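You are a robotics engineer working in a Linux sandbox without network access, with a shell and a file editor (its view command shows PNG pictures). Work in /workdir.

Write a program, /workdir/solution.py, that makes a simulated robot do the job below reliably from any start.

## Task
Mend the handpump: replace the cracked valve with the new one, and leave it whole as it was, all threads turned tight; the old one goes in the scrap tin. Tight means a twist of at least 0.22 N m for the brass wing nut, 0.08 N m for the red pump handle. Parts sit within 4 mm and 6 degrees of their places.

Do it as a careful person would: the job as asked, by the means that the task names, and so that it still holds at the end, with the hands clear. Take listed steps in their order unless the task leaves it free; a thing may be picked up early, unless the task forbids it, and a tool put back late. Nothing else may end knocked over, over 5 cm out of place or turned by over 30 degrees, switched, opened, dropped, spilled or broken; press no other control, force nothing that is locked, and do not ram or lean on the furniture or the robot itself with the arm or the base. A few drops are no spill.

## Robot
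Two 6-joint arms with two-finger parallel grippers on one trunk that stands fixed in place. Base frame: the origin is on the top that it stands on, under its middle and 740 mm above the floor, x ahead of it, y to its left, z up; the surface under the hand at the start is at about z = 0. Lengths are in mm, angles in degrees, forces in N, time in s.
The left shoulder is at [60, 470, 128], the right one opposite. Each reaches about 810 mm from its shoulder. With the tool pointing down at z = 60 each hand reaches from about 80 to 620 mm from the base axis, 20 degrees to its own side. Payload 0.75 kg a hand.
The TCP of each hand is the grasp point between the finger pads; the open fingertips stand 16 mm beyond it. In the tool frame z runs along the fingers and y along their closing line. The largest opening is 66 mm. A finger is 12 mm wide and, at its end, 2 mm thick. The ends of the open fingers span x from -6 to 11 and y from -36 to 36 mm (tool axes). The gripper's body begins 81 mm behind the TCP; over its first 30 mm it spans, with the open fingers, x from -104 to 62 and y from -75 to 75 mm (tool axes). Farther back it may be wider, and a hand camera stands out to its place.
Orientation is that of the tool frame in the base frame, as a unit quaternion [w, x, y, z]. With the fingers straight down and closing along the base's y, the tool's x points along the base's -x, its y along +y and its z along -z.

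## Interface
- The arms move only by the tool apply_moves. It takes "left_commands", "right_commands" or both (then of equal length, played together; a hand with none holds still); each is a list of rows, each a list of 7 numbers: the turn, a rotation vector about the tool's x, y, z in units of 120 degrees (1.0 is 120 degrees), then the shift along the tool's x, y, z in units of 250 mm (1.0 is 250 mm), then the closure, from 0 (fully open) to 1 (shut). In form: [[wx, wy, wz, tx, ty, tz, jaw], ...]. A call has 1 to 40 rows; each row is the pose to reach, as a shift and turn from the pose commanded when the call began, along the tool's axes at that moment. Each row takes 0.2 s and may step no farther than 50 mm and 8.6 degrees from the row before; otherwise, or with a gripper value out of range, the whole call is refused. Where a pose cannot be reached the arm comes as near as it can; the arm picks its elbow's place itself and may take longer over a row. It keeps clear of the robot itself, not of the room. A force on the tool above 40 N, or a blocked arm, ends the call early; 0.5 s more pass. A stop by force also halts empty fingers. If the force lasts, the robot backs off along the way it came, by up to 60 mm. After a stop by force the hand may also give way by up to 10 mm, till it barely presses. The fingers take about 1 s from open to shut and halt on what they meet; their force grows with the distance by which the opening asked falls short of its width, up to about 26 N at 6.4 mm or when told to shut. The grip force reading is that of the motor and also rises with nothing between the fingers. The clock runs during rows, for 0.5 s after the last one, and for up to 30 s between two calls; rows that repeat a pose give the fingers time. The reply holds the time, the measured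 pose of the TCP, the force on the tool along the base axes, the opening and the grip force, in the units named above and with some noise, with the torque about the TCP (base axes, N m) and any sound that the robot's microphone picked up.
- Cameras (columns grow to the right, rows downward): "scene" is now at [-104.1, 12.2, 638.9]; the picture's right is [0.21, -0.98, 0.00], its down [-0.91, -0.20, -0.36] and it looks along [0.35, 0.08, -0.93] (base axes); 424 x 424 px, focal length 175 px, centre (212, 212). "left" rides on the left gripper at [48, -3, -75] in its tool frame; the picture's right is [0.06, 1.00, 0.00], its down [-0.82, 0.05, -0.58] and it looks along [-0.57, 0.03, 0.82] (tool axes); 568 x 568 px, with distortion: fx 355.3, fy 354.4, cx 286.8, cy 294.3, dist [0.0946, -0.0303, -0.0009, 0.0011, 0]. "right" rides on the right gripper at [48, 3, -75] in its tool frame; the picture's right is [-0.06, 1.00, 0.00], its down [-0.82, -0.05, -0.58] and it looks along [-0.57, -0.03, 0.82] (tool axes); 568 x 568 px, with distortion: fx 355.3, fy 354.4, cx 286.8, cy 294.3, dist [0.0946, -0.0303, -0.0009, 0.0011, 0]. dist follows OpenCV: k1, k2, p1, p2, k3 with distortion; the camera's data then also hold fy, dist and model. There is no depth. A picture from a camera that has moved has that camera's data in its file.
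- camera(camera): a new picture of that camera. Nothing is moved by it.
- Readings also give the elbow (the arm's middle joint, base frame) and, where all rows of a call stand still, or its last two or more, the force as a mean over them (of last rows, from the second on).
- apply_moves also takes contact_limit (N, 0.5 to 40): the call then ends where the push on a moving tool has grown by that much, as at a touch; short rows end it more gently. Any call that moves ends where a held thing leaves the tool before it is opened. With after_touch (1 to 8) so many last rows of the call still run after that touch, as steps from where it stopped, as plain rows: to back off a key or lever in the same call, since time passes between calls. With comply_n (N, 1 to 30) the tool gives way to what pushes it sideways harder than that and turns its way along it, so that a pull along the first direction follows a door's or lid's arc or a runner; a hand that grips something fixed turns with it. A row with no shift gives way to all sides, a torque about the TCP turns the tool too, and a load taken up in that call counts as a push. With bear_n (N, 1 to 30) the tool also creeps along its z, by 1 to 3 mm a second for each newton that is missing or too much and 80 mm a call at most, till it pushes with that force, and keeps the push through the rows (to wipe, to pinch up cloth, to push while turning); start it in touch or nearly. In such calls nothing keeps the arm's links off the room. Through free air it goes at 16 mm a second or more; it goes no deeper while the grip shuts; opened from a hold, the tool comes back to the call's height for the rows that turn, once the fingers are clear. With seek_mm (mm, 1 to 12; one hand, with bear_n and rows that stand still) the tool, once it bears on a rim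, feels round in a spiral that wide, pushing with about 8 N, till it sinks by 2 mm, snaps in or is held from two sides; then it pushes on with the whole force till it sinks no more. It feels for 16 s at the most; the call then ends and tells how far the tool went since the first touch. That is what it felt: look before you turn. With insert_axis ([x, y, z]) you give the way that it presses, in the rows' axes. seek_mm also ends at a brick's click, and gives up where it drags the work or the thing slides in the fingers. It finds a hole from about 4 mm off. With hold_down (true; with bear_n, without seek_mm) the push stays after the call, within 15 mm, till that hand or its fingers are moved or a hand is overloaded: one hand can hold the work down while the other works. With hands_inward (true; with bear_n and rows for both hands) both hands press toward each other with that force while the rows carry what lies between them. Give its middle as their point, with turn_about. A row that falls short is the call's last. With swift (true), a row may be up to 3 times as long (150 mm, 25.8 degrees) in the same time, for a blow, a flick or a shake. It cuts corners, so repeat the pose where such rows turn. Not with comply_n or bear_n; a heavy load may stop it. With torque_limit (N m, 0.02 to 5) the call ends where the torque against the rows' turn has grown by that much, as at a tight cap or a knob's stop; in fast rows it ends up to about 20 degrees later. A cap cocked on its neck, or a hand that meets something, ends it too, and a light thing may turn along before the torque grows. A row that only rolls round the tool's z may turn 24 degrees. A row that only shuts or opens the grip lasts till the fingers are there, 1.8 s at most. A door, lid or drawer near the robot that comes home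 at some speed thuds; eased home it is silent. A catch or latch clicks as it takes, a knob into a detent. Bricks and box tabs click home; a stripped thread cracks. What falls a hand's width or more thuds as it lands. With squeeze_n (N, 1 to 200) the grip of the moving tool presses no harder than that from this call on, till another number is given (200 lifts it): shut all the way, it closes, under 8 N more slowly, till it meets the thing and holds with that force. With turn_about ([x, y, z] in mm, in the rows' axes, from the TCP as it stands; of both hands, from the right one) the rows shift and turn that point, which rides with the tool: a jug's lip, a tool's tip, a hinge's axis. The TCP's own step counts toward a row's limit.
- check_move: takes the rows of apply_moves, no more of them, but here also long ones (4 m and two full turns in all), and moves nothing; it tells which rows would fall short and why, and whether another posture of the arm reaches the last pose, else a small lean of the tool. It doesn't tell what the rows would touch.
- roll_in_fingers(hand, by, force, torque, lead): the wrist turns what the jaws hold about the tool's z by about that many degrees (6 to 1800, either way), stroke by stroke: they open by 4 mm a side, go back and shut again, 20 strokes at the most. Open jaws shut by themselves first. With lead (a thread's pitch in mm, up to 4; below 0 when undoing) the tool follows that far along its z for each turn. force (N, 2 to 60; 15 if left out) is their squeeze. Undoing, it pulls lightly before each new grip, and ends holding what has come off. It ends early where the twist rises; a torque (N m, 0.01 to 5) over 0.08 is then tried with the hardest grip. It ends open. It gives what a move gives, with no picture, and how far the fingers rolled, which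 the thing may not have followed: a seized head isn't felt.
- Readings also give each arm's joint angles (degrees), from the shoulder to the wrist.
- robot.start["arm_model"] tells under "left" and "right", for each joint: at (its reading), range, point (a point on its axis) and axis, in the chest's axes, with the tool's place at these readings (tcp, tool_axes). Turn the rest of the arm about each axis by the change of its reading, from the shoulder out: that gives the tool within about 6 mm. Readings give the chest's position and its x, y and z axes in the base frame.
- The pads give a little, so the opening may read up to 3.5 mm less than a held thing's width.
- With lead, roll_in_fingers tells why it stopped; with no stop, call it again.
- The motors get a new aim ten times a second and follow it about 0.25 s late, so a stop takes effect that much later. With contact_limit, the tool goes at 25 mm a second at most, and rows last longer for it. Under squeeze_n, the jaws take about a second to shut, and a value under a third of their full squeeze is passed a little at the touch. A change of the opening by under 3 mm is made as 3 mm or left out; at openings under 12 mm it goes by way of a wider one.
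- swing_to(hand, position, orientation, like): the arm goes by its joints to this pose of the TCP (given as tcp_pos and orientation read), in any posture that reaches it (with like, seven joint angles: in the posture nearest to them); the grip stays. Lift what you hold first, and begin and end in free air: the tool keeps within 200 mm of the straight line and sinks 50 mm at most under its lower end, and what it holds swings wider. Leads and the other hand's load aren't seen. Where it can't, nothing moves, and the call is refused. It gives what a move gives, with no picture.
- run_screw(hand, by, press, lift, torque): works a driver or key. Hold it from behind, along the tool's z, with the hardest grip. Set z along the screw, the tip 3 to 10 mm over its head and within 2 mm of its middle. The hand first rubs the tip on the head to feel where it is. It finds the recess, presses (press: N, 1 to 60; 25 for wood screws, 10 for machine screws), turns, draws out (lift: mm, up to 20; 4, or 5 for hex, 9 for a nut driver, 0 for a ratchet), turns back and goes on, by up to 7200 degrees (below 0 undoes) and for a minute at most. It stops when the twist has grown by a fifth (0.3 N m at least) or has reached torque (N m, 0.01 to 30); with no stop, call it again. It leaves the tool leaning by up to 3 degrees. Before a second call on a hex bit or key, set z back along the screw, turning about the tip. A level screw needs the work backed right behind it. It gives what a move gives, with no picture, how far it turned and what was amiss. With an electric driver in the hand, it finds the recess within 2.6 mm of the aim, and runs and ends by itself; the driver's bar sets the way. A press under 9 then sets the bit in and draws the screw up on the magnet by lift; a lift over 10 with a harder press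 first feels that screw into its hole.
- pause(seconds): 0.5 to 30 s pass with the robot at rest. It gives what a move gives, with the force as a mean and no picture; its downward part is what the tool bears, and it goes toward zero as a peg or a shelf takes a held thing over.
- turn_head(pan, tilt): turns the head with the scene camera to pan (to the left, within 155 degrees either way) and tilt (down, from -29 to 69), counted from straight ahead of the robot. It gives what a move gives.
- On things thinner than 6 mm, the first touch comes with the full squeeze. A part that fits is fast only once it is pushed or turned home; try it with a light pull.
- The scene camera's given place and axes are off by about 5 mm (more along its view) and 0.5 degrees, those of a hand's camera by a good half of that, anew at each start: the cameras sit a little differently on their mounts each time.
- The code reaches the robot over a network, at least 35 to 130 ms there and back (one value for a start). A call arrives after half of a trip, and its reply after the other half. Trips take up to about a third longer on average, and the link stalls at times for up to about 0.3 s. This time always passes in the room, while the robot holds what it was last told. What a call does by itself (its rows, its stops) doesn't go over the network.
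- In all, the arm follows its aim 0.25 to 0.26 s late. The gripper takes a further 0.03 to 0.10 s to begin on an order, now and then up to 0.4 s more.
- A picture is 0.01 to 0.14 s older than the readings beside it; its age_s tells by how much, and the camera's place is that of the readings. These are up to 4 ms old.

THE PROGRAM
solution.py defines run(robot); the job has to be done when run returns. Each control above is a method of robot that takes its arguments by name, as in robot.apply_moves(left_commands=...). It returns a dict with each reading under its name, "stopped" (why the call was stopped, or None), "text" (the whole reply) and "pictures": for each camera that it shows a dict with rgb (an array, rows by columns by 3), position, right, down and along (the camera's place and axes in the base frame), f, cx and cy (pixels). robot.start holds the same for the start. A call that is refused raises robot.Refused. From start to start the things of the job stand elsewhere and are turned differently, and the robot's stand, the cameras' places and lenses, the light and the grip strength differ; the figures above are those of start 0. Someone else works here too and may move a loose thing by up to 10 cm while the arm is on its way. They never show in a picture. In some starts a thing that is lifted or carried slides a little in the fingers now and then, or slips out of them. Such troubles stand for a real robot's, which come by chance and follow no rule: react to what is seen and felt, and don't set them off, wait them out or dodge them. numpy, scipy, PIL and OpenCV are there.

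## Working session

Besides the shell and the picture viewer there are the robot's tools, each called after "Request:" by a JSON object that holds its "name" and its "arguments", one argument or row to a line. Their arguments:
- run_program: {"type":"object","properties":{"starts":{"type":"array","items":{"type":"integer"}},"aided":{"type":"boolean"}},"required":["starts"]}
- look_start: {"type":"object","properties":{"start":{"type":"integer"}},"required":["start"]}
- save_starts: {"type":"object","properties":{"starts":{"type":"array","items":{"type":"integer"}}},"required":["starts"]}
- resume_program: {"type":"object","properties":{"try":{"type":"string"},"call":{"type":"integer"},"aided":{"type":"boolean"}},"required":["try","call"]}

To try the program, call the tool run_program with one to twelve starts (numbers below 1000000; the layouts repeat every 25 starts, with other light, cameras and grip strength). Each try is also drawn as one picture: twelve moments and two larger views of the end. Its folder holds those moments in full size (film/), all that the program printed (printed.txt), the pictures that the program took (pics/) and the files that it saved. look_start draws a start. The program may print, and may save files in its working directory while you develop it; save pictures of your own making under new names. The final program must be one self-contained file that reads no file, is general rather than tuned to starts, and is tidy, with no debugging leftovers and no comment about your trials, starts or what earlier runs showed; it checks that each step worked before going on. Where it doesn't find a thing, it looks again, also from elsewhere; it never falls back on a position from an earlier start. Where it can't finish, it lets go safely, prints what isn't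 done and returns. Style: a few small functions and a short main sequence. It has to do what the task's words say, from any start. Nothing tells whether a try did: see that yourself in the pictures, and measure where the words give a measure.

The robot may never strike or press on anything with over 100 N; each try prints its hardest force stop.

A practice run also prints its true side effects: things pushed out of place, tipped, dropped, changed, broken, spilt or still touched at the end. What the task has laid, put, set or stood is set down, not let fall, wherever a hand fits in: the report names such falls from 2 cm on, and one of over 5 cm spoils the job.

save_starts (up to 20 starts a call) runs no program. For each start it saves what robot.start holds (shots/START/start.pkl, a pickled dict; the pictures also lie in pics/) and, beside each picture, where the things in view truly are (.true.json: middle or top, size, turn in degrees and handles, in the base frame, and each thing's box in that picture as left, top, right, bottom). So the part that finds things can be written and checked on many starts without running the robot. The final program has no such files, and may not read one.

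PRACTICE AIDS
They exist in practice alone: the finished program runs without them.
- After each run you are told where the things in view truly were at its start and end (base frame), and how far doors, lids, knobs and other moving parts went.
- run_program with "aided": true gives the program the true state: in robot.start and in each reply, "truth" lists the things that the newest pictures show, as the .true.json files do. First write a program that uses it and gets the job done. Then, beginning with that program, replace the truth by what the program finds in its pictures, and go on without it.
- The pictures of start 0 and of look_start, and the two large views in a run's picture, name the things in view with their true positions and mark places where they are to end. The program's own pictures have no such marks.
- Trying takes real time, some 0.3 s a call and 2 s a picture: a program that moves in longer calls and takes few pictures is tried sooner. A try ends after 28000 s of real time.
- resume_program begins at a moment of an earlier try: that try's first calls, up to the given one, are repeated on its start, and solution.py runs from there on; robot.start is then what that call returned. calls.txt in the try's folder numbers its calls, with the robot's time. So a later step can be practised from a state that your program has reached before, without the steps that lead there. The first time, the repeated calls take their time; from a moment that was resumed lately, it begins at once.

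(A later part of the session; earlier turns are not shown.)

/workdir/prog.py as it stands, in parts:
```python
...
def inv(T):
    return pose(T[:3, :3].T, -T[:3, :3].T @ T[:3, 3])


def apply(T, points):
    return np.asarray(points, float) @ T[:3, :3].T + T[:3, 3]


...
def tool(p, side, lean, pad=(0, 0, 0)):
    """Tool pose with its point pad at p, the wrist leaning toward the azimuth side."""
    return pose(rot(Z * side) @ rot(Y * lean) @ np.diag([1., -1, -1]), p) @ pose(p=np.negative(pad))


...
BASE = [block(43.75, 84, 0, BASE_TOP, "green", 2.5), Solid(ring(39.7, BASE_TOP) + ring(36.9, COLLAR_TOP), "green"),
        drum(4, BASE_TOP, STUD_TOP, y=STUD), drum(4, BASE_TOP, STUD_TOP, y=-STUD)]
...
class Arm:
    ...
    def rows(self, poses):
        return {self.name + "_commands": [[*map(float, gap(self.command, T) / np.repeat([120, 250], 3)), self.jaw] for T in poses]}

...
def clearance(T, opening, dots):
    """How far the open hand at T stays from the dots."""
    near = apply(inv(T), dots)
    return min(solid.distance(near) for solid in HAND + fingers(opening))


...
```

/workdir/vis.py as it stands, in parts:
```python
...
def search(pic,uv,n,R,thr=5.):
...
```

```bash
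cd /workdir; cat > t_bias.py <<'EOF'
import re,glob,numpy as np
for d in sorted(glob.glob('runs/03[1356]_start*')):
    ck=-1;rows={'off':[],'on':[]};ty=None
    for l in open(d+'/log.txt'):
        if 'CHECKPOINT' in l: c=l.split()[-1];ck=int(c) if c.isdigit() else 10 if c=='c' and d[5:8]=='036' and d[-2:]!='59' else 99
        if ' see left wing nut' in l:
            m=re.search(r'yaw (\S+) tilt (\S+) z \[([\d.]+)',l.split('TRUE')[-1]);ty=(float(m[1]),float(m[3])) if m else None
        if ' gap ' in l and ty and ck in(0,10): rows['off' if ck==0 else 'on'].append((*ty,float(l.split()[-1])));ty=None
    out=''
    for k,v in rows.items():
        if len(v)<10: continue
        v=np.array(v);u=np.degrees(np.unwrap(np.radians(v[:,0])));z=u*1.25/360
        z+=1.25*np.round(np.mean(v[:,1]-147-z-90*1.25/360+.15)/1.25)+90*1.25/360
        e=v[:,2]-z;near=(z<2.6)&(z>-.1)
        f=v[0,2]
        for i in range(1,len(v)):
            if z[i]<-.1: break
            p=f+z[i]-z[i-1];f=p+.4*(v[i,2]-p);last=f-z[i]
        out+=' %s all %.2f near %.2f sd %.2f filt %.2f |'%(k,e.mean(),e[near].mean(),e[near].std(),last)
    if out: print(d[5:],out)
EOF
python3 t_bias.py
```

```text
031_start1  off all 0.71 near 0.79 sd 0.18 filt 0.54 |
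031_start10  off all 0.92 near 1.06 sd 0.25 filt 0.53 |
031_start2  off all 1.08 near 1.16 sd 0.21 filt 1.02 |
031_start21  off all 0.67 near 0.80 sd 0.11 filt 0.53 |
031_start23  off all 0.97 near 1.08 sd 0.29 filt 0.69 |
031_start4  off all 0.74 near 0.81 sd 0.19 filt 0.64 |
031_start5  off all 0.88 near 0.94 sd 0.24 filt 0.75 |
033_start31  off all 0.80 near 0.92 sd 0.20 filt 0.70 | on all 0.14 near 0.26 sd 0.10 filt 0.33 |
033_start32  off all 0.98 near 1.16 sd 0.29 filt 0.85 | on all 0.19 near 0.37 sd 0.07 filt 0.38 |
033_start33  off all 0.62 near 0.71 sd 0.17 filt 0.52 | on all 0.27 near 0.39 sd 0.12 filt 0.52 |
033_start36  off all 0.86 near 1.00 sd 0.24 filt 0.69 | on all 0.25 near 0.40 sd 0.11 filt 0.49 |
033_start37  off all 0.73 near 0.83 sd 0.18 filt 0.56 |
033_start39  off all 0.92 near 1.01 sd 0.23 filt 0.71 | on all 0.18 near 0.28 sd 0.07 filt 0.27 |
033_start40  off all 0.67 near 1.05 sd 0.17 filt 0.31 | on all 0.16 near 0.27 sd 0.15 filt 0.33 |
033_start41  off all 0.94 near 1.00 sd 0.29 filt 0.85 | on all 0.00 near 0.11 sd 0.08 filt 0.15 |
033_start43  off all 0.72 near 0.91 sd 0.16 filt 0.34 | on all 0.29 near 0.44 sd 0.09 filt 0.48 |
033_start44  off all 0.43 near 0.62 sd 0.17 filt -0.01 | on all 0.13 near 0.28 sd 0.07 filt 0.33 |
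035_start51  off all 0.56 near 0.74 sd 0.10 filt 0.32 |
035_start52  off all 0.41 near 0.59 sd 0.21 filt 0.14 |
036_start53  off all 1.26 near 1.38 sd 0.26 filt 1.22 | on all 0.27 near 0.44 sd 0.09 filt 0.49 |
036_start54  off all 0.65 near 0.76 sd 0.19 filt 0.48 |
036_start55  off all 0.92 near 1.02 sd 0.16 filt 0.70 | on all 0.16 near 0.34 sd 0.12 filt 0.40 |
036_start56  off all 0.79 near 0.91 sd 0.11 filt 0.61 | on all 0.36 near 0.50 sd 0.11 filt 0.57 |
036_start57  off all 0.48 near 0.68 sd 0.22 filt 0.14 | on all 0.39 near 0.42 sd 0.08 filt 0.49 |
036_start58  off all 1.08 near 1.16 sd 0.20 filt 0.92 | on all 0.65 near 0.53 sd 0.08 filt 0.57 |
036_start59  off all 0.88 near 0.98 sd 0.19 filt 0.64 | on all 0.17 near 0.33 sd 0.16 filt 0.43 |
036_start60  off all 0.72 near 1.00 sd 0.30 filt 0.37 |
036_start61  off all 0.72 near 0.86 sd 0.15 filt 0.50 | on all 0.09 near 0.18 sd 0.10 filt 0.20 |
036_start62  off all 0.84 near 0.95 sd 0.11 filt 0.65 | on all 0.34 near 0.47 sd 0.07 filt 0.52 |
036_start63  off all 1.10 near 0.94 sd 0.68 filt 1.28 |
036_start64  off all 0.72 near 0.83 sd 0.16 filt 0.56 | on all 0.35 near 0.45 sd 0.09 filt 0.46 |
```

```bash
cd /workdir; cat dry.py | head -70; python3 - <<'EOF'
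from prog import *
stud=np.array([[0,60,z] for z in range(60,161,12)],float)
for p,s,l in (((-91.2,33.5,24.2),42,47),((-94.7,28.2,30.9),42,48),((-96.3,31.6,39),38,46),((-90.4,27.3,26.1),2,42)):
    T=tool(p,s,l);print(p,s,l,'clear %.1f'%clearance(T,40,np.vstack([x.dots for x in BASE])),apply(inv(T),stud).round().astype(int).tolist())
EOF
sed -n 1,60p src/b_shapes*
```

```text
# kinematic dry run of prog.run over layouts: python3 dry.py starts... 
import re,sys,inspect,collections
from pl import *
import prog
S0=dict(s=0,bench=None,want=0,worst={},move={})
def quat(R):
    v=np.radians(rotvec(R));a=np.linalg.norm(v);return [np.cos(a/2),*(v/a*np.sin(a/2))]
def where():
    n=[f.function for f in inspect.stack(0)][::-1];n=[x for x in n if x not in('<module>','run','send','follow','move','where','audit','main','settle','<genexpr>','<lambda>','call')];return '/'.join(n[-3:])
def audit(arm,G,q):
    T=inv(arm.origin())@G;s=S0['s'];Pn,r,n0=body(arm.name,T,arm.get('grip_width'),q);b=S0['bench'];d={}
    own=Pn[:n0];extra=apply(T@arm.held,np.vstack([x.dots for x in arm.load.shape])[::5]) if arm.load else np.zeros((0,3))
    if arm.load and arm.load.name=='piston': extra=np.vstack([extra,apply(T@arm.held@upright(Z*24,-25),PLATE[0].dots)])
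    A=np.vstack([Pn,extra]);R=np.r_[r,np.zeros(len(extra))]
    d['leaf']=(sbox(apply(LEAF[s],A),[0,-210,0],[40,210,303])-R).min()
    for k in('mast','ring'): d[k]=(OB[k](A)-R).min()
    d['bases']=min(scyl(np.vstack([own,extra]),-70,y,90,0,90).min() for y in(390,-550))
    free=arm.load is not None and np.hypot(*((T@arm.held)[:2,3]-(arm.load.seat if arm.load.seat is not None else HOME)[:2,3]))>3
    B=A if free else Pn;RB=R if free else r
    if not(S0.get('nutwork')): d['studs']=(OB['studs'](B)-RB).min()
    d['base']=(OB['base'](B)-RB).min()
    for p in (b.parts if b else []):
        if p is arm.load or (p.name=='piston' and any(a.load is b.plate for a in S0['arms'])) or p is S0.get('target') or p.pose is None or any(a.load is p for a in S0['arms']): continue
        Q=apply(inv(p.pose),B);near=np.linalg.norm(Q[:,:2],axis=1)<160
        if near.any(): d[p.name]=min(((Q[near]@so.planes[:,:3].T+so.planes[:,3]).max(1)-RB[near]).min() for so in p.shape)
    for a in S0['arms']:
        if a is not arm:
            o,ro,_=body(a.name,a.here(),66,a.joints());from scipy.spatial import cKDTree
            dd,i=cKDTree(o[::3]).query(Pn[::3]);d['other']=(dd-ro[::3][i]-r[::3]).min()
    d['limit']=np.minimum(q-LIM[:,0],LIM[:,1]-q).min()*3+5
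    k=min(d,key=d.get);tag=arm.name[0]+' '+where()+' '+(arm.load.name if arm.load else S0['target'].name if S0.get('target') else '')
    if d[k]<S0['worst'].get((tag,k),(LIMIT,))[0]: S0['worst'][tag,k]=(d[k],s,T[:3,3].round().astype(int).tolist(),np.round(q).astype(int).tolist() if k=='limit' else '')
def send(arm,poses,**o):
    q=arm.joints();n=arm.name+'_';Arm.reply=dict(Arm.reply)
    for i,G in enumerate(poses):
        g=gap(arm.command,G);assert np.linalg.norm(g[:3])<8.6 and np.linalg.norm(g[3:])<50
        arm.command=G;q=arm.solve(G,q);S0['rows']+=1
        if np.abs(gap(G,arm.chain(q)[2])).max()>1: S0.get('un')==where() or S0.update(un=where()) or print('unreachable',S0['s'],where(),(G[:3,3]-O).round())
        if np.linalg.norm(g)>1.5: audit(arm,G,q)
    arm.reply[n+'tcp_pos']=G[:3,3];arm.reply[n+'orientation']=quat(G[:3,:3]);arm.reply[n+'joint angles']=np.insert(q,2,0)
    arm.reply[n+'grip_width']=S0['want'] if arm.jaw==1 and not arm.load else arm.get('grip_width') if arm.jaw==1 else 66*(1-arm.jaw)
Arm.send=send;Arm.may_go=Arm.reaches;Arm.SOFT=np.zeros(6)
def fol(arm,path,**o):
    q=arm.joints();poses=[arm.command]
    for T in path:
        q=arm.aim(T,q);q[0]=min(q[0],arm.WAIST+1);poses+=between(poses[-1],arm.chain(q)[2],45,8.5)
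    send(arm,poses[1:])
Arm.follow=fol;Arm.settle=lambda *a,**k:None
class Pic:
    def shows(s,T,p,o=()): return 1
    def has(s,c,T,p):
        p=apply(T,p)+Z*2;return 1.*((OB['ring'](p)>0)&(sbox(apply(pose(rot(Y*29))@LEAF[S0['s']],p),[0,-210,-9],[250,210,303])>0))
Arm.picture=lambda a:Pic();Arm.learn=lambda *a,**k:True
def patch(name,f): setattr(prog,name,f)
_init=Arm.__init__
def init(a,*x): _init(a,*x);a.pump=pose(p=O);S0['arms'].append(a)
Rb.Refused=ZeroDivisionError
Arm.__init__=init
_b=Bench.__init__
def binit(b,*x): _b(b,*x);S0['bench']=b
_chart=prog.chart
def chart(b,ps):
    if S0['s'] in(0,10,13,2,21,3,5,9):
        import dv;ps=[dv.pic(30,S0['s'],n) for n in [*range(9,15),*range(21,26)]]
    _chart(b,ps);c=b.leaflet.points;true=apply(inv(LEAF[S0['s']]),[[0,-210,0],[0,210,0]])
    if 'LF' in prog.os.environ: print(S0['s'],[(c[np.linalg.norm(c-t,axis=1).argmin()]-t)[:2].round().tolist() for t in true],len(b.clutter))
patch('chart',chart)
Bench.__init__=binit
patch('find_pump',lambda a:a.look([160,60,130]-O,50,10,380))
def spot(p,bench,part):
(-91.2, 33.5, 24.2) 42 47 clear -7.0 [[32, 41, -87], [23, 41, -95], [15, 41, -103], [6, 41, -112], [-3, 41, -120], [-12, 41, -128], [-21, 41, -136], [-29, 41, -144], [-38, 41, -152]]
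(-94.7, 28.2, 30.9) 42 48 clear -2.0 [[40, 40, -88], [31, 40, -96], [22, 40, -104], [13, 40, -112], [4, 40, -120], [-5, 40, -128], [-14, 40, -136], [-23, 40, -144], [-32, 40, -152]]
(-96.3, 31.6, 39) 38 46 clear -0.3 [[50, 37, -82], [41, 37, -90], [32, 37, -98], [24, 37, -107], [15, 37, -115], [7, 37, -123], [-2, 37, -132], [-11, 37, -140], [-19, 37, -148]]
(-90.4, 27.3, 26.1) 2 42 clear -4.5 [[45, -30, -86], [37, -30, -95], [29, -30, -104], [21, -30, -113], [13, -30, -122], [5, -30, -131], [-3, -30, -140], [-11, -30, -149], [-19, -30, -158]]
# ---------------------------------------------------------------- shapes

class Solid:
    """A convex body: its faces, and its edges with the two faces that meet at each."""

    def __init__(self, points, colour=""):
        hull = ConvexHull(points)
        self.points, self.colour = hull.points[hull.vertices], colour
        self.planes = np.unique(hull.equations.round(4), axis=0)
        i, k = np.nonzero(hull.neighbors > np.arange(len(hull.neighbors))[:, None])
        faces = hull.equations[np.c_[i, hull.neighbors[i, k]]]
        ends = hull.points[hull.simplices[i[:, None], (k[:, None] + [1, 2]) % 3]]
        flatness = (faces[:, 0, :3] * faces[:, 1, :3]).sum(1)
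        edge = flatness < .9999
        self.ends, self.faces, self.sharp = ends[edge], faces[edge], flatness[edge] < .5
        self.dots = np.vstack([np.linspace(a, b, 2 + int(np.linalg.norm(b - a) / 8)) for a, b in self.ends])

    def distance(self, points):
        return (points @ self.planes[:, :3].T + self.planes[:, 3]).max(1).min()

    def hides(self, eye, points):
        height, rate = self.planes @ np.r_[eye, 1] + .3, (points - eye) @ self.planes[:, :3].T
        meet = -height / np.where(rate == 0, 1e-9, rate)
        enter, leave = np.where(rate < 0, meet, 0).max(1), np.where(rate < 0, 1, meet).min(1)
        return np.maximum(enter, 0) < np.minimum(leave, 1)


def ring(r, z, x=0, y=0, slant=0, n=40):
    return [[x, y, z] + rot(Y * slant) @ heading(360 * i / n) * r for i in range(n)]


def drum(r, low, high, colour="", y=0):
    return Solid([p for z in (low, high) for p in ring(r, z, y=y, n=40 if r > 12 else 24)], colour)


def block(x, y, low, high, colour="", r=0.):
    """A box of half sizes x and y, its edges rounded by r."""
    ball = np.array([rot(Z * a) @ rot(-Y * b) @ X for a in (0, 30, 60, 90) for b in (0, 30, 60, 90)])
    corner = [x - r, y - r, (high - low) / 2 - r] + r * ball
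    return Solid(np.vstack([corner * [i, j, k] for i in (-1, 1) for j in (-1, 1) for k in (-1, 1)])
                 + Z * (low + high) / 2, colour)


def placed(T, shape):
    return [Solid(apply(T, solid.points), solid.colour) for solid in shape]


def box(xs, ys, zs):
    return Solid([[x, y, z] for x in xs for y in ys for z in zs])


@lru_cache
def fingers(width):
    sections = ((18, (-3.5, 10.5), (-.5, 4)), (-48, (-26, 26), (4, 27)))
    return [Solid([[x, s * (width / 2 + y), z] for z, xs, ys in sections for x in xs for y in ys]) for s in (-1, 1)]


HAND = [box((-22, 22), (-75, 75), (-105, -74)), box((35, 62), (-20, 20), (-100, -73)),
        box((-104, -40), (-35, 35), (-150, -93)), box((-35, 35), (-30, 30), (-240, -105))]
```

```bash
cd /workdir; ls; wc -l src/*; cat src/a_geometry* src/d_arm*
```

```text
__pycache__
bak
build.py
core.py
core_old.py
d0.py
dev.py
dr
dry.py
dv.py
e1.py
e2.py
ed.py
ev.py
lg
old
parts.py
pics
pl.py
plan1.py
plan2.py
plan3.py
plan4.py
plan5.py
prog.py
runs
s1.py
s2.py
s3.py
s4.py
s5.py
s6.py
s7.py
see.py
shapefit.py
sheet.py
shots
solution.py
src
st.py
start0
t2.py
t5.py
t6.py
t7.py
t8.py
t_b.py
t_bar.py
t_bias.py
t_cl.py
t_cl2.py
t_find.py
t_find2.py
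t_gap.py
t_h.py
t_leaf.py
t_p5.py
t_phase.py
t_plan.py
t_rec.py
t_sc.py
t_tq.py
t_tq2.py
t_v.py
t_w.py
t_w2.py
t_w3.py
t_z.py
t_z2.py
v
vis.py
world.py
x0.py
x1.py
x10.py
x11.py
x2.py
x4.py
x5.py
x6.py
x7.py
x8.py
x9.py
  109 src/a_geometry.py
   83 src/b_shapes.py
  143 src/c_pictures.py
  249 src/d_arm.py
  107 src/e_parts.py
  170 src/f_looking.py
  206 src/g_handling.py
  187 src/h_nuts.py
  186 src/i_job.py
   62 src/z_dev.py
 1502 total
from contextlib import suppress
from dataclasses import dataclass
from functools import lru_cache

import cv2
import numpy as np
from scipy.spatial import ConvexHull

X, Y, Z = np.eye(3)
HOME = np.eye(4)


class Trouble(Exception):
    """A step that could not be done."""


class Slipped(Trouble):
    """What a hand held has left it."""


# ---------------------------------------------------------------- geometry (mm, degrees)

def rot(v):
    return cv2.Rodrigues(np.radians(np.asarray(v, float)))[0]


def rotvec(R):
    if np.trace(R) > 2.9999:
        return np.degrees([R[2, 1] - R[1, 2], R[0, 2] - R[2, 0], R[1, 0] - R[0, 1]]) / 2
    return np.degrees(cv2.Rodrigues(np.ascontiguousarray(R))[0].ravel())


def pose(R=np.eye(3), p=(0, 0, 0)):
    T = np.eye(4)
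    T[:3, :3], T[:3, 3] = R, p
    return T


def frame(axes, p):
    u, _, v = np.linalg.svd(np.transpose(axes))
    return pose(u @ v, p)


def upright(p, angle=0):
    return pose(rot(Z * angle), p)


def inv(T):
    return pose(T[:3, :3].T, -T[:3, :3].T @ T[:3, 3])


def apply(T, points):
    return np.asarray(points, float) @ T[:3, :3].T + T[:3, 3]


def nudge(x):
    """The pose of a rotation vector and a shift."""
    return pose(rot(x[:3]), x[3:])


def gap(A, B):
    """The nudge that takes pose A to pose B, in A's axes."""
    D = inv(A) @ B
    return np.r_[rotvec(D[:3, :3]), D[:3, 3]]


def carry(T):
    """The matrix that takes a nudge of frame T into the axes that T is given in."""
    R = T[:3, :3]
    return np.block([[R, 0 * R], [np.radians(np.cross(T[:3, 3], R.T).T), R]])


def shift(T, d):
    return pose(p=d) @ T


def turn(T, angle, centre):
    """T turned about the vertical through centre."""
    R = rot(Z * angle)
    return pose(R, centre - R @ centre) @ T


def heading(angle):
    return rot(Z * angle) @ X


def yaw(T):
    return np.degrees(np.arctan2(-T[0, 1], T[1, 1]))


def tilt(T):
    return np.degrees(np.arccos(np.clip(T[2, 2], -1, 1)))


def wrap(angle, period=360):
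    return (angle + period / 2) % period - period / 2


def between(A, B, mm, deg):
    g = gap(A, B)
    n = int(max(1, np.ceil(np.linalg.norm(g[3:]) / mm), np.ceil(np.linalg.norm(g[:3]) / deg)))
    return [A @ nudge(g * i / n) for i in range(1, n + 1)]


def tool(p, side, lean, pad=(0, 0, 0)):
    """Tool pose with its point pad at p, the wrist leaning toward the azimuth side."""
    return pose(rot(Z * side) @ rot(Y * lean) @ np.diag([1., -1, -1]), p) @ pose(p=np.negative(pad))


# ---------------------------------------------------------------- the arm

HIGH = 262  # the height at which a hand clears the whole pump


class Arm:
    """One arm, in the pump's frame. Its readings are off, so it learns their error from pictures of the pump."""

    JOINTS = [0, 1, 3, 4, 5, 6]
    DOUBT = np.array([[.01, .3, .3, 2.3, 1.5, 2],        # joint offsets
                      [.001, .03, .08, .25, .25, .001],  # joint flex for each N m
                      [.25, .25, .25, 2.5, 2.5, 2.5],    # the camera on its mount
                      [.3, .3, 10, 30, 30, 1.5]])        # the pump on the top
    SAG = np.array([0, .35, .7, .5, .1, 0])              # degrees by which a joint trails its command, at first guess
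    SOFT = np.array([0, -.11, -.2, -.6, -.6, 0])         # degrees that a joint gives way for each N m
    WAIST, STRAIGHT, REACH = 75.5, 12, 592               # the limits of the first joint, the elbow and the reach
    LEAST, MOST = np.array([[-60, -100, 20, -150, 14, -168], [74.5, 65, 172, 150, 123, 168]])  # angles that work well
    NOISE = carry(upright(Z * 110)) @ np.diag([.01, .01, .01, .05, .05, .05]) @ carry(upright(Z * 110)).T
    reply = None  # the newest readings, of both arms

    def __init__(self, robot, name):
        self.robot, self.name, Arm.reply = robot, name, robot.start
        model, camera = robot.start["arm_model"][name], robot.start["pictures"][name]
        chest = np.array(robot.start["chest position"])
        self.at, self.point, self.axis = (np.array(model[k], float)[self.JOINTS] for k in ("at", "point", "axis"))
        self.point += chest
        self.axis /= np.linalg.norm(self.axis, axis=1)[:, None]
        self.rest = frame(model["tool_axes"], model["tcp"] + chest)
        self.mount = inv(self.read()) @ frame([camera[k] for k in ("right", "down", "along")], camera["position"])
        self.load, self.held, self.narrowest = None, None, 0
        self.pump, self.error, self.sightings, self.gains = HOME, np.zeros((4, 6)), [], None
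        self.covariance = np.diag(self.DOUBT.ravel() ** 2)
        self.command, self.jaw, self.sag, self.way = self.read(), 0., self.SAG, np.zeros(6)

    def get(self, reading):
        return self.reply[f"{self.name}_{reading}"]

    def read(self):
        w, *v = self.get("orientation")
        angle = 2 * np.degrees(np.arctan2(np.linalg.norm(v), w))
        return pose(rot(np.array(v) / np.linalg.norm(v) * angle), self.get("tcp_pos"))

    def joints(self):
        return self.solve(self.read(), np.array(self.get("joint angles"))[self.JOINTS])

    def chain(self, q):
        """Each joint's axis and place, and the tool's pose, in the base frame."""
        T, axes, points = HOME, [], []
        for point, axis, angle in zip(self.point, self.axis, q - self.at):
            R = rot(axis * angle)
            T = T @ pose(R, point - R @ point)
            axes.append(T[:3, :3] @ axis)
            points.append(apply(T, point))
        return np.array(axes), np.array(points), T @ self.rest

    def solve(self, goal, q):
        for _ in range(40):
            axes, points, T = self.chain(q)
            miss = np.r_[3 * rotvec(goal[:3, :3] @ T[:3, :3].T), goal[:3, 3] - T[:3, 3]]
            if np.abs(miss).max() < .01:
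                break
            J = np.c_[3 * axes, np.radians(np.cross(axes, T[:3, 3] - points))].T
            step = np.linalg.solve(J.T @ J + 1e-3 * np.eye(6), J.T @ miss)
            q = q + step / max(1, np.abs(step).max() / 20)
            q[2] = max(q[2], self.STRAIGHT)
        return q

    def weight(self, q):
        """Rough torque of the arm's own weight on each joint, N m."""
        axes, points, T = self.chain(q)
        masses = (.8, points[1:3].mean(0), 1), (.7, points[3], 2), (.3, points[4], 4), (.8, apply(T, [-10, 0, -110]), 5)
        return sum((np.cross(c - points, -9.81e-3 * m * Z) * axes).sum(1) * (np.arange(6) <= j) for m, c, j in masses)

    def bend(self, q):
        return self.error[0] + self.error[1] * self.weight(q)

    def origin(self):
        return self.pump @ nudge(self.error[3])

    def here(self):
        q = self.joints()
        return inv(self.origin()) @ self.chain(q + self.bend(q))[2]

    def aim(self, goal, q):
        """Joint readings at which the tool truly stands at goal."""
        true = self.solve(self.origin() @ goal, q)
        return true - self.bend(true - self.bend(true))

    def camera(self, q):
        """The camera's pose at joint readings q, and how each error moves what it sees."""
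        axes, points, T = self.chain(q + self.bend(q))
        place = inv(self.origin()) @ T @ self.mount @ nudge(self.error[2])
        twists = carry(inv(self.origin())) @ np.c_[axes, np.radians(np.cross(points, axes))].T
        return place, np.c_[twists, twists * self.weight(q), carry(place), -np.eye(6)]

    def hand(self):
        return self.here(), fingers(self.get("grip_width"))

    def picture(self):
        data = self.robot.camera(camera=self.name)["pictures"][self.name]
        if self.gains is None:
            self.gains = balance(data["rgb"])
        return Picture(data, self.camera(self.joints())[0], [self.hand()], self.gains)

    def learn(self, picture, shape, others=()):
        """Correct the arm's error by a picture, just taken, of pump parts that are in their places."""
        J = self.camera(self.joints())[1]
        T, share, doubt = picture.spot([HOME], shape, J @ self.covariance @ J.T + 16 * self.NOISE, others, FAR)
        note("learn", self.name, share, gap(upright(Z * 110), T @ upright(Z * 110)))  # dev
        if share > .65:
            self.correct(picture, T, HOME, doubt)
        return share > .65

    def correct(self, picture, seen, true, doubt):
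        """Take in that the picture shows a thing at the pose seen which truly is at true, give or take doubt."""
        q, doubt = self.joints(), carry(true) @ doubt @ carry(true).T + self.NOISE
        self.sightings.append((q, inv(picture.place) @ seen @ inv(true), np.linalg.inv(doubt)))
        for _ in range(3):
            H = np.diag(self.DOUBT.ravel() ** -2)
            slope = H @ self.error.ravel()
            for readings, pump, trust in self.sightings:
                place, J = self.camera(readings)
                H, slope = H + J.T @ trust @ J, slope + J.T @ trust @ gap(HOME, place @ pump)
            self.error = self.error - np.linalg.solve(H, slope).reshape(4, 6)
        self.covariance = np.linalg.inv(H)
        picture.place, picture.in_front = self.camera(q)[0], [self.hand()]

    def rows(self, poses):
        return {self.name + "_commands": [[*map(float, gap(self.command, T) / np.repeat([120, 250], 3)), self.jaw] for T in poses]}

    def send(self, poses, **options):
        """Command these poses, one a row; tells why the call ended early, if it did."""
        for i in range(0, len(poses), 40):
            part = poses[i:i + 40]
            Arm.reply = self.robot.apply_moves(**self.rows(part), **options)
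            self.command = part[-1]
            why = self.reply["stopped"] or next((key for key in self.reply if "out of reach" in key), None)
            if why:
                note("STOP", why[:110], S(self), tru(self.load.name, self.here()[:3, 3]) if self.load else "")  # dev
                self.command = self.read()
                return why

    def has_lost(self):
        return self.load and self.get("grip_width") < self.narrowest

    def lead(self, q):
        """The command that brings the joints to q, against their sag and their friction."""
        weight = self.weight(q)
        led = q + self.sag + self.SOFT * weight + self.way * [.3, .09 * max(weight[1], 2), .45, .2, .12, .3]
        led[0] = min(led[0], self.WAIST + 1)
        return self.chain(led)[2]

    def follow(self, path, **options):
        """Go through the true poses of path; tells why that ended early, if it did."""
        q, poses = self.joints(), [self.command]
        for T in path:
            last, q = q, self.aim(T, q)
            self.way = np.where(np.abs(q - last) > .06, np.sign(q - last), self.way)
            poses += between(poses[-1], self.lead(q), 45, 8.5)
        why = self.send(poses[1:], **options)
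        if self.has_lost():
            raise Slipped(f"the {self.load.name} slipped from the {self.name} hand")
        if why and ("force on the tool" in why or "blocked" in why):
            raise Trouble(f"the {self.name} hand met something")
        if why and "left the tool" in why and len(path) > 1:
            passed = np.argmin([np.linalg.norm(gap(self.here(), T)) for T in path[:-1]])
            return self.follow(path[passed + 1:], **options)
        return why

    def move(self, *goals, mm=30, deg=7):
        path = [self.here()]
        for goal in goals:
            path += between(path[-1], goal, mm, deg)
        self.follow(path[1:])

    def misses(self, goal):
        return np.linalg.norm(gap(goal, self.here()).reshape(2, 3), axis=1).max()

    def settle(self, goal, within=1.3, tries=5):
        """Learn the sag here, in free air, till the tool stands at goal."""
        for i in range(tries):
            if np.linalg.norm(self.get("force")) > 20:
                raise Trouble(f"the {self.name} hand leans on something")
            q = self.joints()
            if self.misses(goal) > 22:  # more than sag: a stop has left the command elsewhere than was thought
                self.sag = self.SAG
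                self.command = self.lead(q)
            else:
                self.sag = np.clip(self.sag + (self.aim(goal, q) - q) * (.6 if i else .9), -4, 4)
            if self.misses(goal) < within:
                break
            self.follow([goal])

    def grip(self, width):
        self.jaw = float(np.clip(1 - width / 66, 0, 1))
        self.send([self.command])
        return self.get("grip_width")

    def wrist(self, T):
        """Where the wrist stands from the shoulder with the tool at T."""
        return apply(self.origin() @ T, apply(inv(self.rest), self.point[4])) - self.point[1]

    def posture(self, T):
        return self.aim(T, np.array([50., -10, 110, 0, 70, -70]))

    def reaches(self, T):
        """Whether T suits the joints. The roll keeps to half a turn, so that the short way to a pose is always open."""
        wrist = self.wrist(T)
        if abs(wrap(yaw(T) + 120 * np.sign(self.point[0, 1]))) > 91 or wrist[0] < 0 or np.linalg.norm(wrist) > self.REACH + 10:
            return False
        q = self.posture(T)
        return np.all((self.LEAST < q) & (q < self.MOST))

    def may_go(self, T):
        """Whether the robot itself finds the way down to T clear of its body."""
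        poses = [self.chain(self.aim(G, self.joints()))[2] for G in (self.over(T, HIGH), T)]
        return self.reaches(T) and "every row is in reach" in self.robot.check_move(**self.rows(poses))["text"]

    def over(self, T, height):
        """T raised toward height, as far as the arm reaches."""
        x, y, z = self.wrist(T)
        return shift(T, Z * max(min(height - T[2, 3], np.sqrt(max(self.REACH ** 2 - x * x - y * y, 0)) - z), 0))

    def rise(self, height=HIGH):
        top = self.over(self.here(), height)
        if top[2, 3] > self.here()[2, 3] + 5:
            self.move(top, mm=9 if self.load else 15)

    def travel(self, goal, height=HIGH):
        """Go up to height, across, and down to goal."""
        path = [self.over(T, height) for T in between(self.here(), goal, 20 if self.load else 30, 7)]
        self.rise(height)
        self.follow(path)
        if path[-1][2, 3] > goal[2, 3] + 100 or self.misses(path[-1]) > 18:
            self.settle(path[-1], 3, 2)
        if path[-1][2, 3] > goal[2, 3]:
            self.move(goal, mm=20)
        if self.misses(goal) > 35:
            raise Trouble(f"the {self.name} arm was held up")

    def view(self, target, side, lean, distance):
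        """The tool pose at which the camera has target in the middle of its picture."""
        return tool(target, side, lean, apply(self.mount, Z * distance))

    def look(self, *view):
        self.move(self.view(*view))
        return self.picture()
```

```bash
cd /workdir; cat src/e_parts* src/f_looking*
```

```text
# ---------------------------------------------------------------- the things on the top

@dataclass(eq=False)
class Hold:
    """A tool pose in a part's frame, the part's width there give or take play, and a mark against choosing it."""
    pose: np.ndarray
    width: float
    play: float = 3
    mark: float = 0


class Part:
    """A loose thing: its last known pose, its seat among the pump parts around, and the ways it can rest on the top.

    It looks the same after a turn by period. The job needs one of its holds; spare ones serve to bring it in reach."""

    def __init__(self, name, shape, period, seat=HOME, around=BASE, holds=(), spare=(), fallen=(), opening=52, more=()):
        self.name, self.shape, self.period, self.rests = name, shape, period, [HOME, *fallen]
        self.seat, self.pose, self.around = seat, seat, around
        self.gap, self.drag = 0, [.08]  # of a nut: how far it stands off the plate, and the twists read while it ran free
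        self.holds, self.spare, self.missed, self.opening = list(holds), list(spare), [], opening
        self.dots = np.vstack([solid.dots for solid in shape])
        self.bulk = Solid(np.vstack([solid.points for solid in [*shape, *more]]))

    def over_seat(self, T):
        return np.linalg.norm((T - self.seat)[:2, 3]) < 10 and T[2, 3] > self.seat[2, 3] - 6 and tilt(T) < 20

    def in_seat(self, T):
        return np.all(np.abs(T - self.seat)[:3, 3] < [7, 7, 2.5]) and tilt(T) < 4


def clearance(T, opening, dots):
    """How far the open hand at T stays from the dots."""
    near = apply(inv(T), dots)
    return min(solid.distance(near) for solid in HAND + fingers(opening))


def lying(shape, *angles):
    """The poses in which a fallen part rests along x, for these angles of tipping and rolling."""
    poses = [pose(rot(Y * tip) @ rot(Z * roll)) for tip, roll in angles]
    return [shift(T, -Z * min(apply(T, solid.points)[:, 2].min() for solid in shape)) for T in poses]


def holds_across(rests, height, *width):
    """Holds on a fallen part at this height of its axis, with the fingertips staying just above the top."""
    return [Hold(inv(rest) @ tool(point, side, lean, (3.5, 0, max(8, 17.5 - point[2]))), *width)
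            for rest in rests for point in apply(rest, [Z * height]) for side in (0, 180) for lean in (-42, -20, 0, 20, 45)]


def holds_around(height, leans, pad, width):
    return [Hold(tool(Z * height, side, lean, pad), width) for side in range(0, 360, 10) for lean in leans]


def knob_holds(*leans):
    return holds_around(14, leans, (3.5, 0, 11), 20.5)


def nut_hold(side):
    """The hold on a nut from this side, near a multiple of 90 degrees from its wings: by the wing tips or by the hub."""
    if round(side / 90) % 2:
        return Hold(tool(Z * 15.5, side, 48, (3, 0, 8)), 38.8, mark=10)
    return Hold(tool(Z * 10.5, side, 48, (3.5, 0, 11)), 16.8)


def wing_hold(side):
    """Like the hold on the hub, but with the fingers lying flat above it, on the wings alone."""
    side = round(side / 180) * 180
    return Hold(tool(Z * 15.5 - 17.5 * heading(side), side, 70, (8.5, 0, 16)), 2, 4)


def handle_hold(side):
    return Hold(tool(Z * 169, side, 55, (3.5, 0, 6)), 17.2, mark=abs(wrap(side - 90, 180)) / 3)


def wing_nut(name, y):
    from_above = [Hold(tool(Z * 15.5, side, lean, (3, 0, 10)), 38.8) for side in (90, 270) for lean in (-25, 0, 25)]
    fallen = lying(NUT, (90, 68), (90, -68), (90, 90), (123, 90), (180, 90))
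    return Part(f"{name} wing nut", NUT, 180, upright([0, y, PLATE_TOP], 90), SHELL,
                [nut_hold(side) for side in (0, 90, 180, 270)], from_above + holds_across(fallen, 15.5, 37.5, 4), fallen)


def barrel():
    spout, fallen = np.vstack([solid.dots for solid in BARREL[1:]]), lying(BARREL, (90, 105), (90, -105))
    spare = holds_around(91, (-20, 21, 42), (3.5, 0, 8), 57) + holds_across(fallen, 46, 57)
    return Part("barrel", BARREL, 360, BARREL_SEAT, BASE, [Hold(tool(Z * 91, 55, 21, (3.5, 0, 8)), 57)],
                [hold for hold in spare if clearance(hold.pose, 66, spout) > 0], fallen, 66)


class Bench:
    """The arms, and what is known to stand on the top."""

    def __init__(self, left, right):
        self.arms, self.nuts = (left, right), {"left": wing_nut("left", STUD), "right": wing_nut("right", -STUD)}
        self.piston = Part("piston", PISTON, 180, PISTON_SEAT, SHELL,
                           [handle_hold(side + skew) for side in (90, -90) for skew in (0, 25, -25)],
                           opening=60, more=[drum(23, 0, HEAD), drum(80, HEAD, HEAD + 12)])
        self.plate, self.barrel = Part("plate", PLATE + HOLES, 180, PLATE_SEAT, BODY), barrel()
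        self.old, self.new = (Part(name, shape, 1, VALVE_SEAT, BASE, knob_holds(27), knob_holds(0, 42, 47, 56), opening=40)
                              for name, shape in (("cracked valve", OLD_VALVE), ("new valve", VALVE)))
        self.tin = Part("scrap tin", TIN, 90, more=[drum(60, 0, 1)])
        self.parts = [*self.nuts.values(), self.piston, self.barrel, self.old, self.new, self.tin]
        self.fixed, self.leaflet, self.clutter = BASE + placed(inv(left.origin()), ROBOT), None, np.zeros((0, 3))

    def dots(self, but):
        return np.vstack([self.clutter, *(solid.dots for solid in self.fixed),
                          *(apply(part.pose, part.bulk.dots) for part in self.parts if part is not but)])
# ---------------------------------------------------------------- looking

REST = {"left": tool((0, 250, 300), 45, 10), "right": tool((170, -480, 300), -60, 10)}

# Views of the pump: side, lean, distance and the height looked at.
VIEWS = {"left": [(50, 15, 320, 130), (90, 45, 300, 80), (90, 55, 210, 80), (70, 35, 240, 130), (70, 15, 210, 130),
                  (10, 0, 260, 130), (-20, 15, 190, 130)],
         "right": [(-55, 10, 320, 130), (-85, 45, 260, 130), (-70, 55, 220, 80), (-40, 55, 260, 80),
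                   (-55, 20, 210, 130), (-25, 15, 210, 130)]}

# High views of the top: the point looked at, side and lean.
LOOKOUTS = {"left": [((-40, 160, 0), 30, -10), ((130, -20, 0), 70, -18), ((-70, 40, 0), 60, -5), ((60, 200, 0), 70, -15),
                     ((-110, 220, 0), 0, -5), ((130, -150, 0), 110, 0)],
            "right": [((-40, -290, 0), -25, -10), ((140, -160, 0), -60, -15), ((260, -330, 0), -110, -15),
                      ((-70, -260, 0), -50, 0), ((0, -380, 0), -10, -15)]}


def rest(arm):
    if arm.misses(REST[arm.name]) > 40:
        arm.travel(REST[arm.name])


def make_way(arm, bench):
    for other in bench.arms:
        if other is not arm:
            rest(other)


def find_pump(arm):
    """Look over the middle of the top for the red handle on its green body."""
    for target in ([160, 60, 130], [200, 140, 130], [200, -40, 130], [300, 60, 130]):
        picture = arm.look(target, 50, 10, 380)
        guesses = [upright(p * [1, 1, 0], a) for p in picture.blobs("red", 220, 400, 4000) for a in range(-90, 90, 10)]
        T, share, doubt = picture.spot(guesses, PUMP, [3, 3, 10, 15, 15, 15], rough=FAR)
        note("find_pump", len(guesses), share, P(T))  # dev
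        if share > .65:
            arm.pump = upright(T[:3, 3] * [1, 1, 0], yaw(T))
            return arm.correct(picture, T, HOME, doubt)
    raise Trouble("the pump was not found")


def calibrate(arm):
    seen = sum(arm.learn(arm.look(Z * height, *view), PUMP) for *view, height in VIEWS[arm.name])
    note("calibrated", arm.name, seen, arm.error.ravel(), P(arm.origin()))  # dev
    if seen < 4:
        raise Trouble(f"the {arm.name} hand cannot see the pump well enough")


def spread(T, doubt):
    """The covariance, in T's axes, of turns and shifts that are in doubt along the pump's axes."""
    axes = carry(pose(T[:3, :3].T))
    return axes @ np.diag(np.square(doubt)) @ axes.T


def levelled(T):
    return upright(T[:3, 3], yaw(T)) if tilt(T) < 8 else T


def locate(picture, part, expected, doubt, others=()):
    """The pose of a part that should be about where expected, if the picture shows it. Nuts and handle may have spun."""
    search = part.shape, spread(expected, doubt), [*others, (HOME, part.around)]
    T, share, _ = picture.spot([expected], *search)
    spins = [expected @ upright(Z * up, a) for a in range(0, 180, 10) for up in (0, -2, 2)
             if part.period == 180 and tilt(expected) < 20]
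    for guesses in spins, *([shift(expected, d)] for d in np.r_[np.eye(3), -np.eye(3)] * doubt[3:] * 3):
        if share < .8:
            other, its_share, _ = picture.spot(guesses, *search)
            if its_share > share + .06:
                T, share = other, its_share
    note("see", part.name, share, gap(expected, T), P(T), tru(part.name, T[:3, 3]))  # dev
    spun = yaw(inv(expected) @ T)
    return T @ upright([0, 0, 0], wrap(spun, part.period) - spun) if share > .5 else None


def see(arm, part, others=(), doubt=(1, 1, 15, 4, 4, 1)):
    """Measure a part that should be about where it was; tells whether it is there."""
    T = locate(arm.picture(), part, part.pose, doubt, others)
    if T is not None:
        part.pose = levelled(T)
    return T is not None


def guesses(picture, bench, part):
    """For each patch of the part's colour and each way of resting there: its poses, turned all round, and what hides it."""
    solid = max((solid for solid in part.shape if solid.colour), key=lambda solid: np.ptp(solid.points, axis=0)[:2].prod())
    area = np.sort(np.ptp(solid.points, axis=0))[1:].prod()
    known = [(other.pose, other.shape) for other in bench.parts if other is not part]
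    for level in {0, BASE_TOP, part.seat[2, 3]}:
        for rest in part.rests:
            middle = apply(rest, solid.points.mean(0))
            for blob in picture.blobs(solid.colour, level + middle[2], area / 5, area * 4)[:6]:
                if (level == 0 or np.linalg.norm(blob[:2]) < 85) and picture.shows(HOME, blob[None], known):
                    angles = range(0, part.period if abs(rest[2, 2]) > .99 else 360, 15)
                    yield [upright(blob, a) @ shift(rest, -middle) for a in angles], part.around if level > BASE_TOP else BASE


def has_room(bench, part, T):
    """Whether a part can be at T without sinking into the pump's foot or into a known thing."""
    others = [(HOME, BASE[:2]), *((other.pose, other.shape) for other in bench.parts if other is not part)]
    return part.over_seat(T) or all(solid.distance(apply(inv(place) @ T, part.dots)) > -4 for place, shape in others for solid in shape)


def recognise(picture, bench, part, least=.65):
    """Look for a part all over a picture, upright or fallen; tells whether it was found."""
    best = 0
    for poses, around in guesses(picture, bench, part):
        T, share, _ = picture.spot(poses, part.shape, spread(poses[0], [2, 2, 15, 15, 15, 2]), [(HOME, around)], FAR)
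        note("spot", part.name, share, picture.cover(T, part.shape), picture.shows(T, part.dots).mean(), P(T), tru(part.name, T[:3, 3]))  # dev
        worth = picture.cover(T, part.shape) * (share - .45)
        if share > least and worth > best and has_room(bench, part, T) and picture.shows(T, part.dots).mean() > .65:
            best, part.pose = worth, levelled(T)
    return best > 0


def look_out(arm, lookout):
    arm.travel(arm.view(*lookout, 390))
    return arm.picture()


def find(arm, bench, part):
    """Look for a part from where the hand is, then from high up: first near where it was, then all over the top."""
    pictures, views = [arm.picture()], [(hand, lookout) for hand in bench.arms for lookout in LOOKOUTS[hand.name]]
    for hand, lookout in sorted(views, key=lambda v: np.linalg.norm(v[1][0] - part.pose[:3, 3]) + 200 * (v[0] is not arm)):
        if recognise(pictures[-1], bench, part):
            break
        make_way(hand, bench)
        pictures.append(look_out(hand, lookout))
    else:
        if not any(recognise(picture, bench, part, .5) for picture in pictures):
            raise Trouble(f"the {part.name} was not found")
    note("found", part.name, P(part.pose), tru(part.name, part.pose[:3, 3]))  # dev
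    make_way(arm, bench)


def chart(bench, pictures):
    """Note where most pictures show neither the bare top nor a known thing, and lay the leaflet's foot into that."""
    grid = np.moveaxis(np.mgrid[-200:480:8., -520:480:8., 0:1][..., 0], 0, -1)
    top, known = grid.reshape(-1, 3), [(HOME, bench.fixed), *((part.pose, [part.bulk]) for part in bench.parts)]
    votes = sum((picture.has("wood", HOME, top) - .5) * picture.shows(HOME, top, known) for picture in pictures)
    bare = np.sign(votes).reshape(grid.shape[:2])
    bare *= cv2.erode(np.abs(bare), None)
    rim = (bare < 0) & (cv2.dilate(bare, None) > 0)
    bench.clutter = np.vstack([grid[rim] + Z * z for z in (5, 35)])

    def best_at(angle):
        near = (grid[:71, :71] - grid[35, 35]) @ rot(Z * angle)
        outside = (np.abs(near) - LEAFLET[0].points.max(0))[..., :2].max(2)
        match = cv2.filter2D(bare, -1, np.sign(outside) * (np.abs(outside) < 24) * (near[..., 0] < 30), borderType=0)
        return match.max(), upright(top[match.argmax()], angle)

    bench.leaflet = placed(max(map(best_at, range(-40, 41, 2)), key=lambda fit: fit[0])[1], LEAFLET)[0]
    note("leaflet", bench.leaflet.points.round().tolist())  # dev


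def survey(left, right):
    """Learn where the pump, the new valve and the tin are, and how each arm errs."""
    find_pump(left)
    pictures = {}
    for arm in (left, right):
        calibrate(arm)
        pictures[arm] = [look_out(arm, lookout) for lookout in LOOKOUTS[arm.name]]
        rest(arm)
        right.pump = right.pump if arm is right else left.origin()
    bench = Bench(left, right)
    for arm, part in ((left, bench.new), (right, bench.tin)):
        if not any(recognise(picture, bench, part) for picture in pictures[arm]):
            find(arm, bench, part)
    chart(bench, pictures[left] + pictures[right])
    return bench
```

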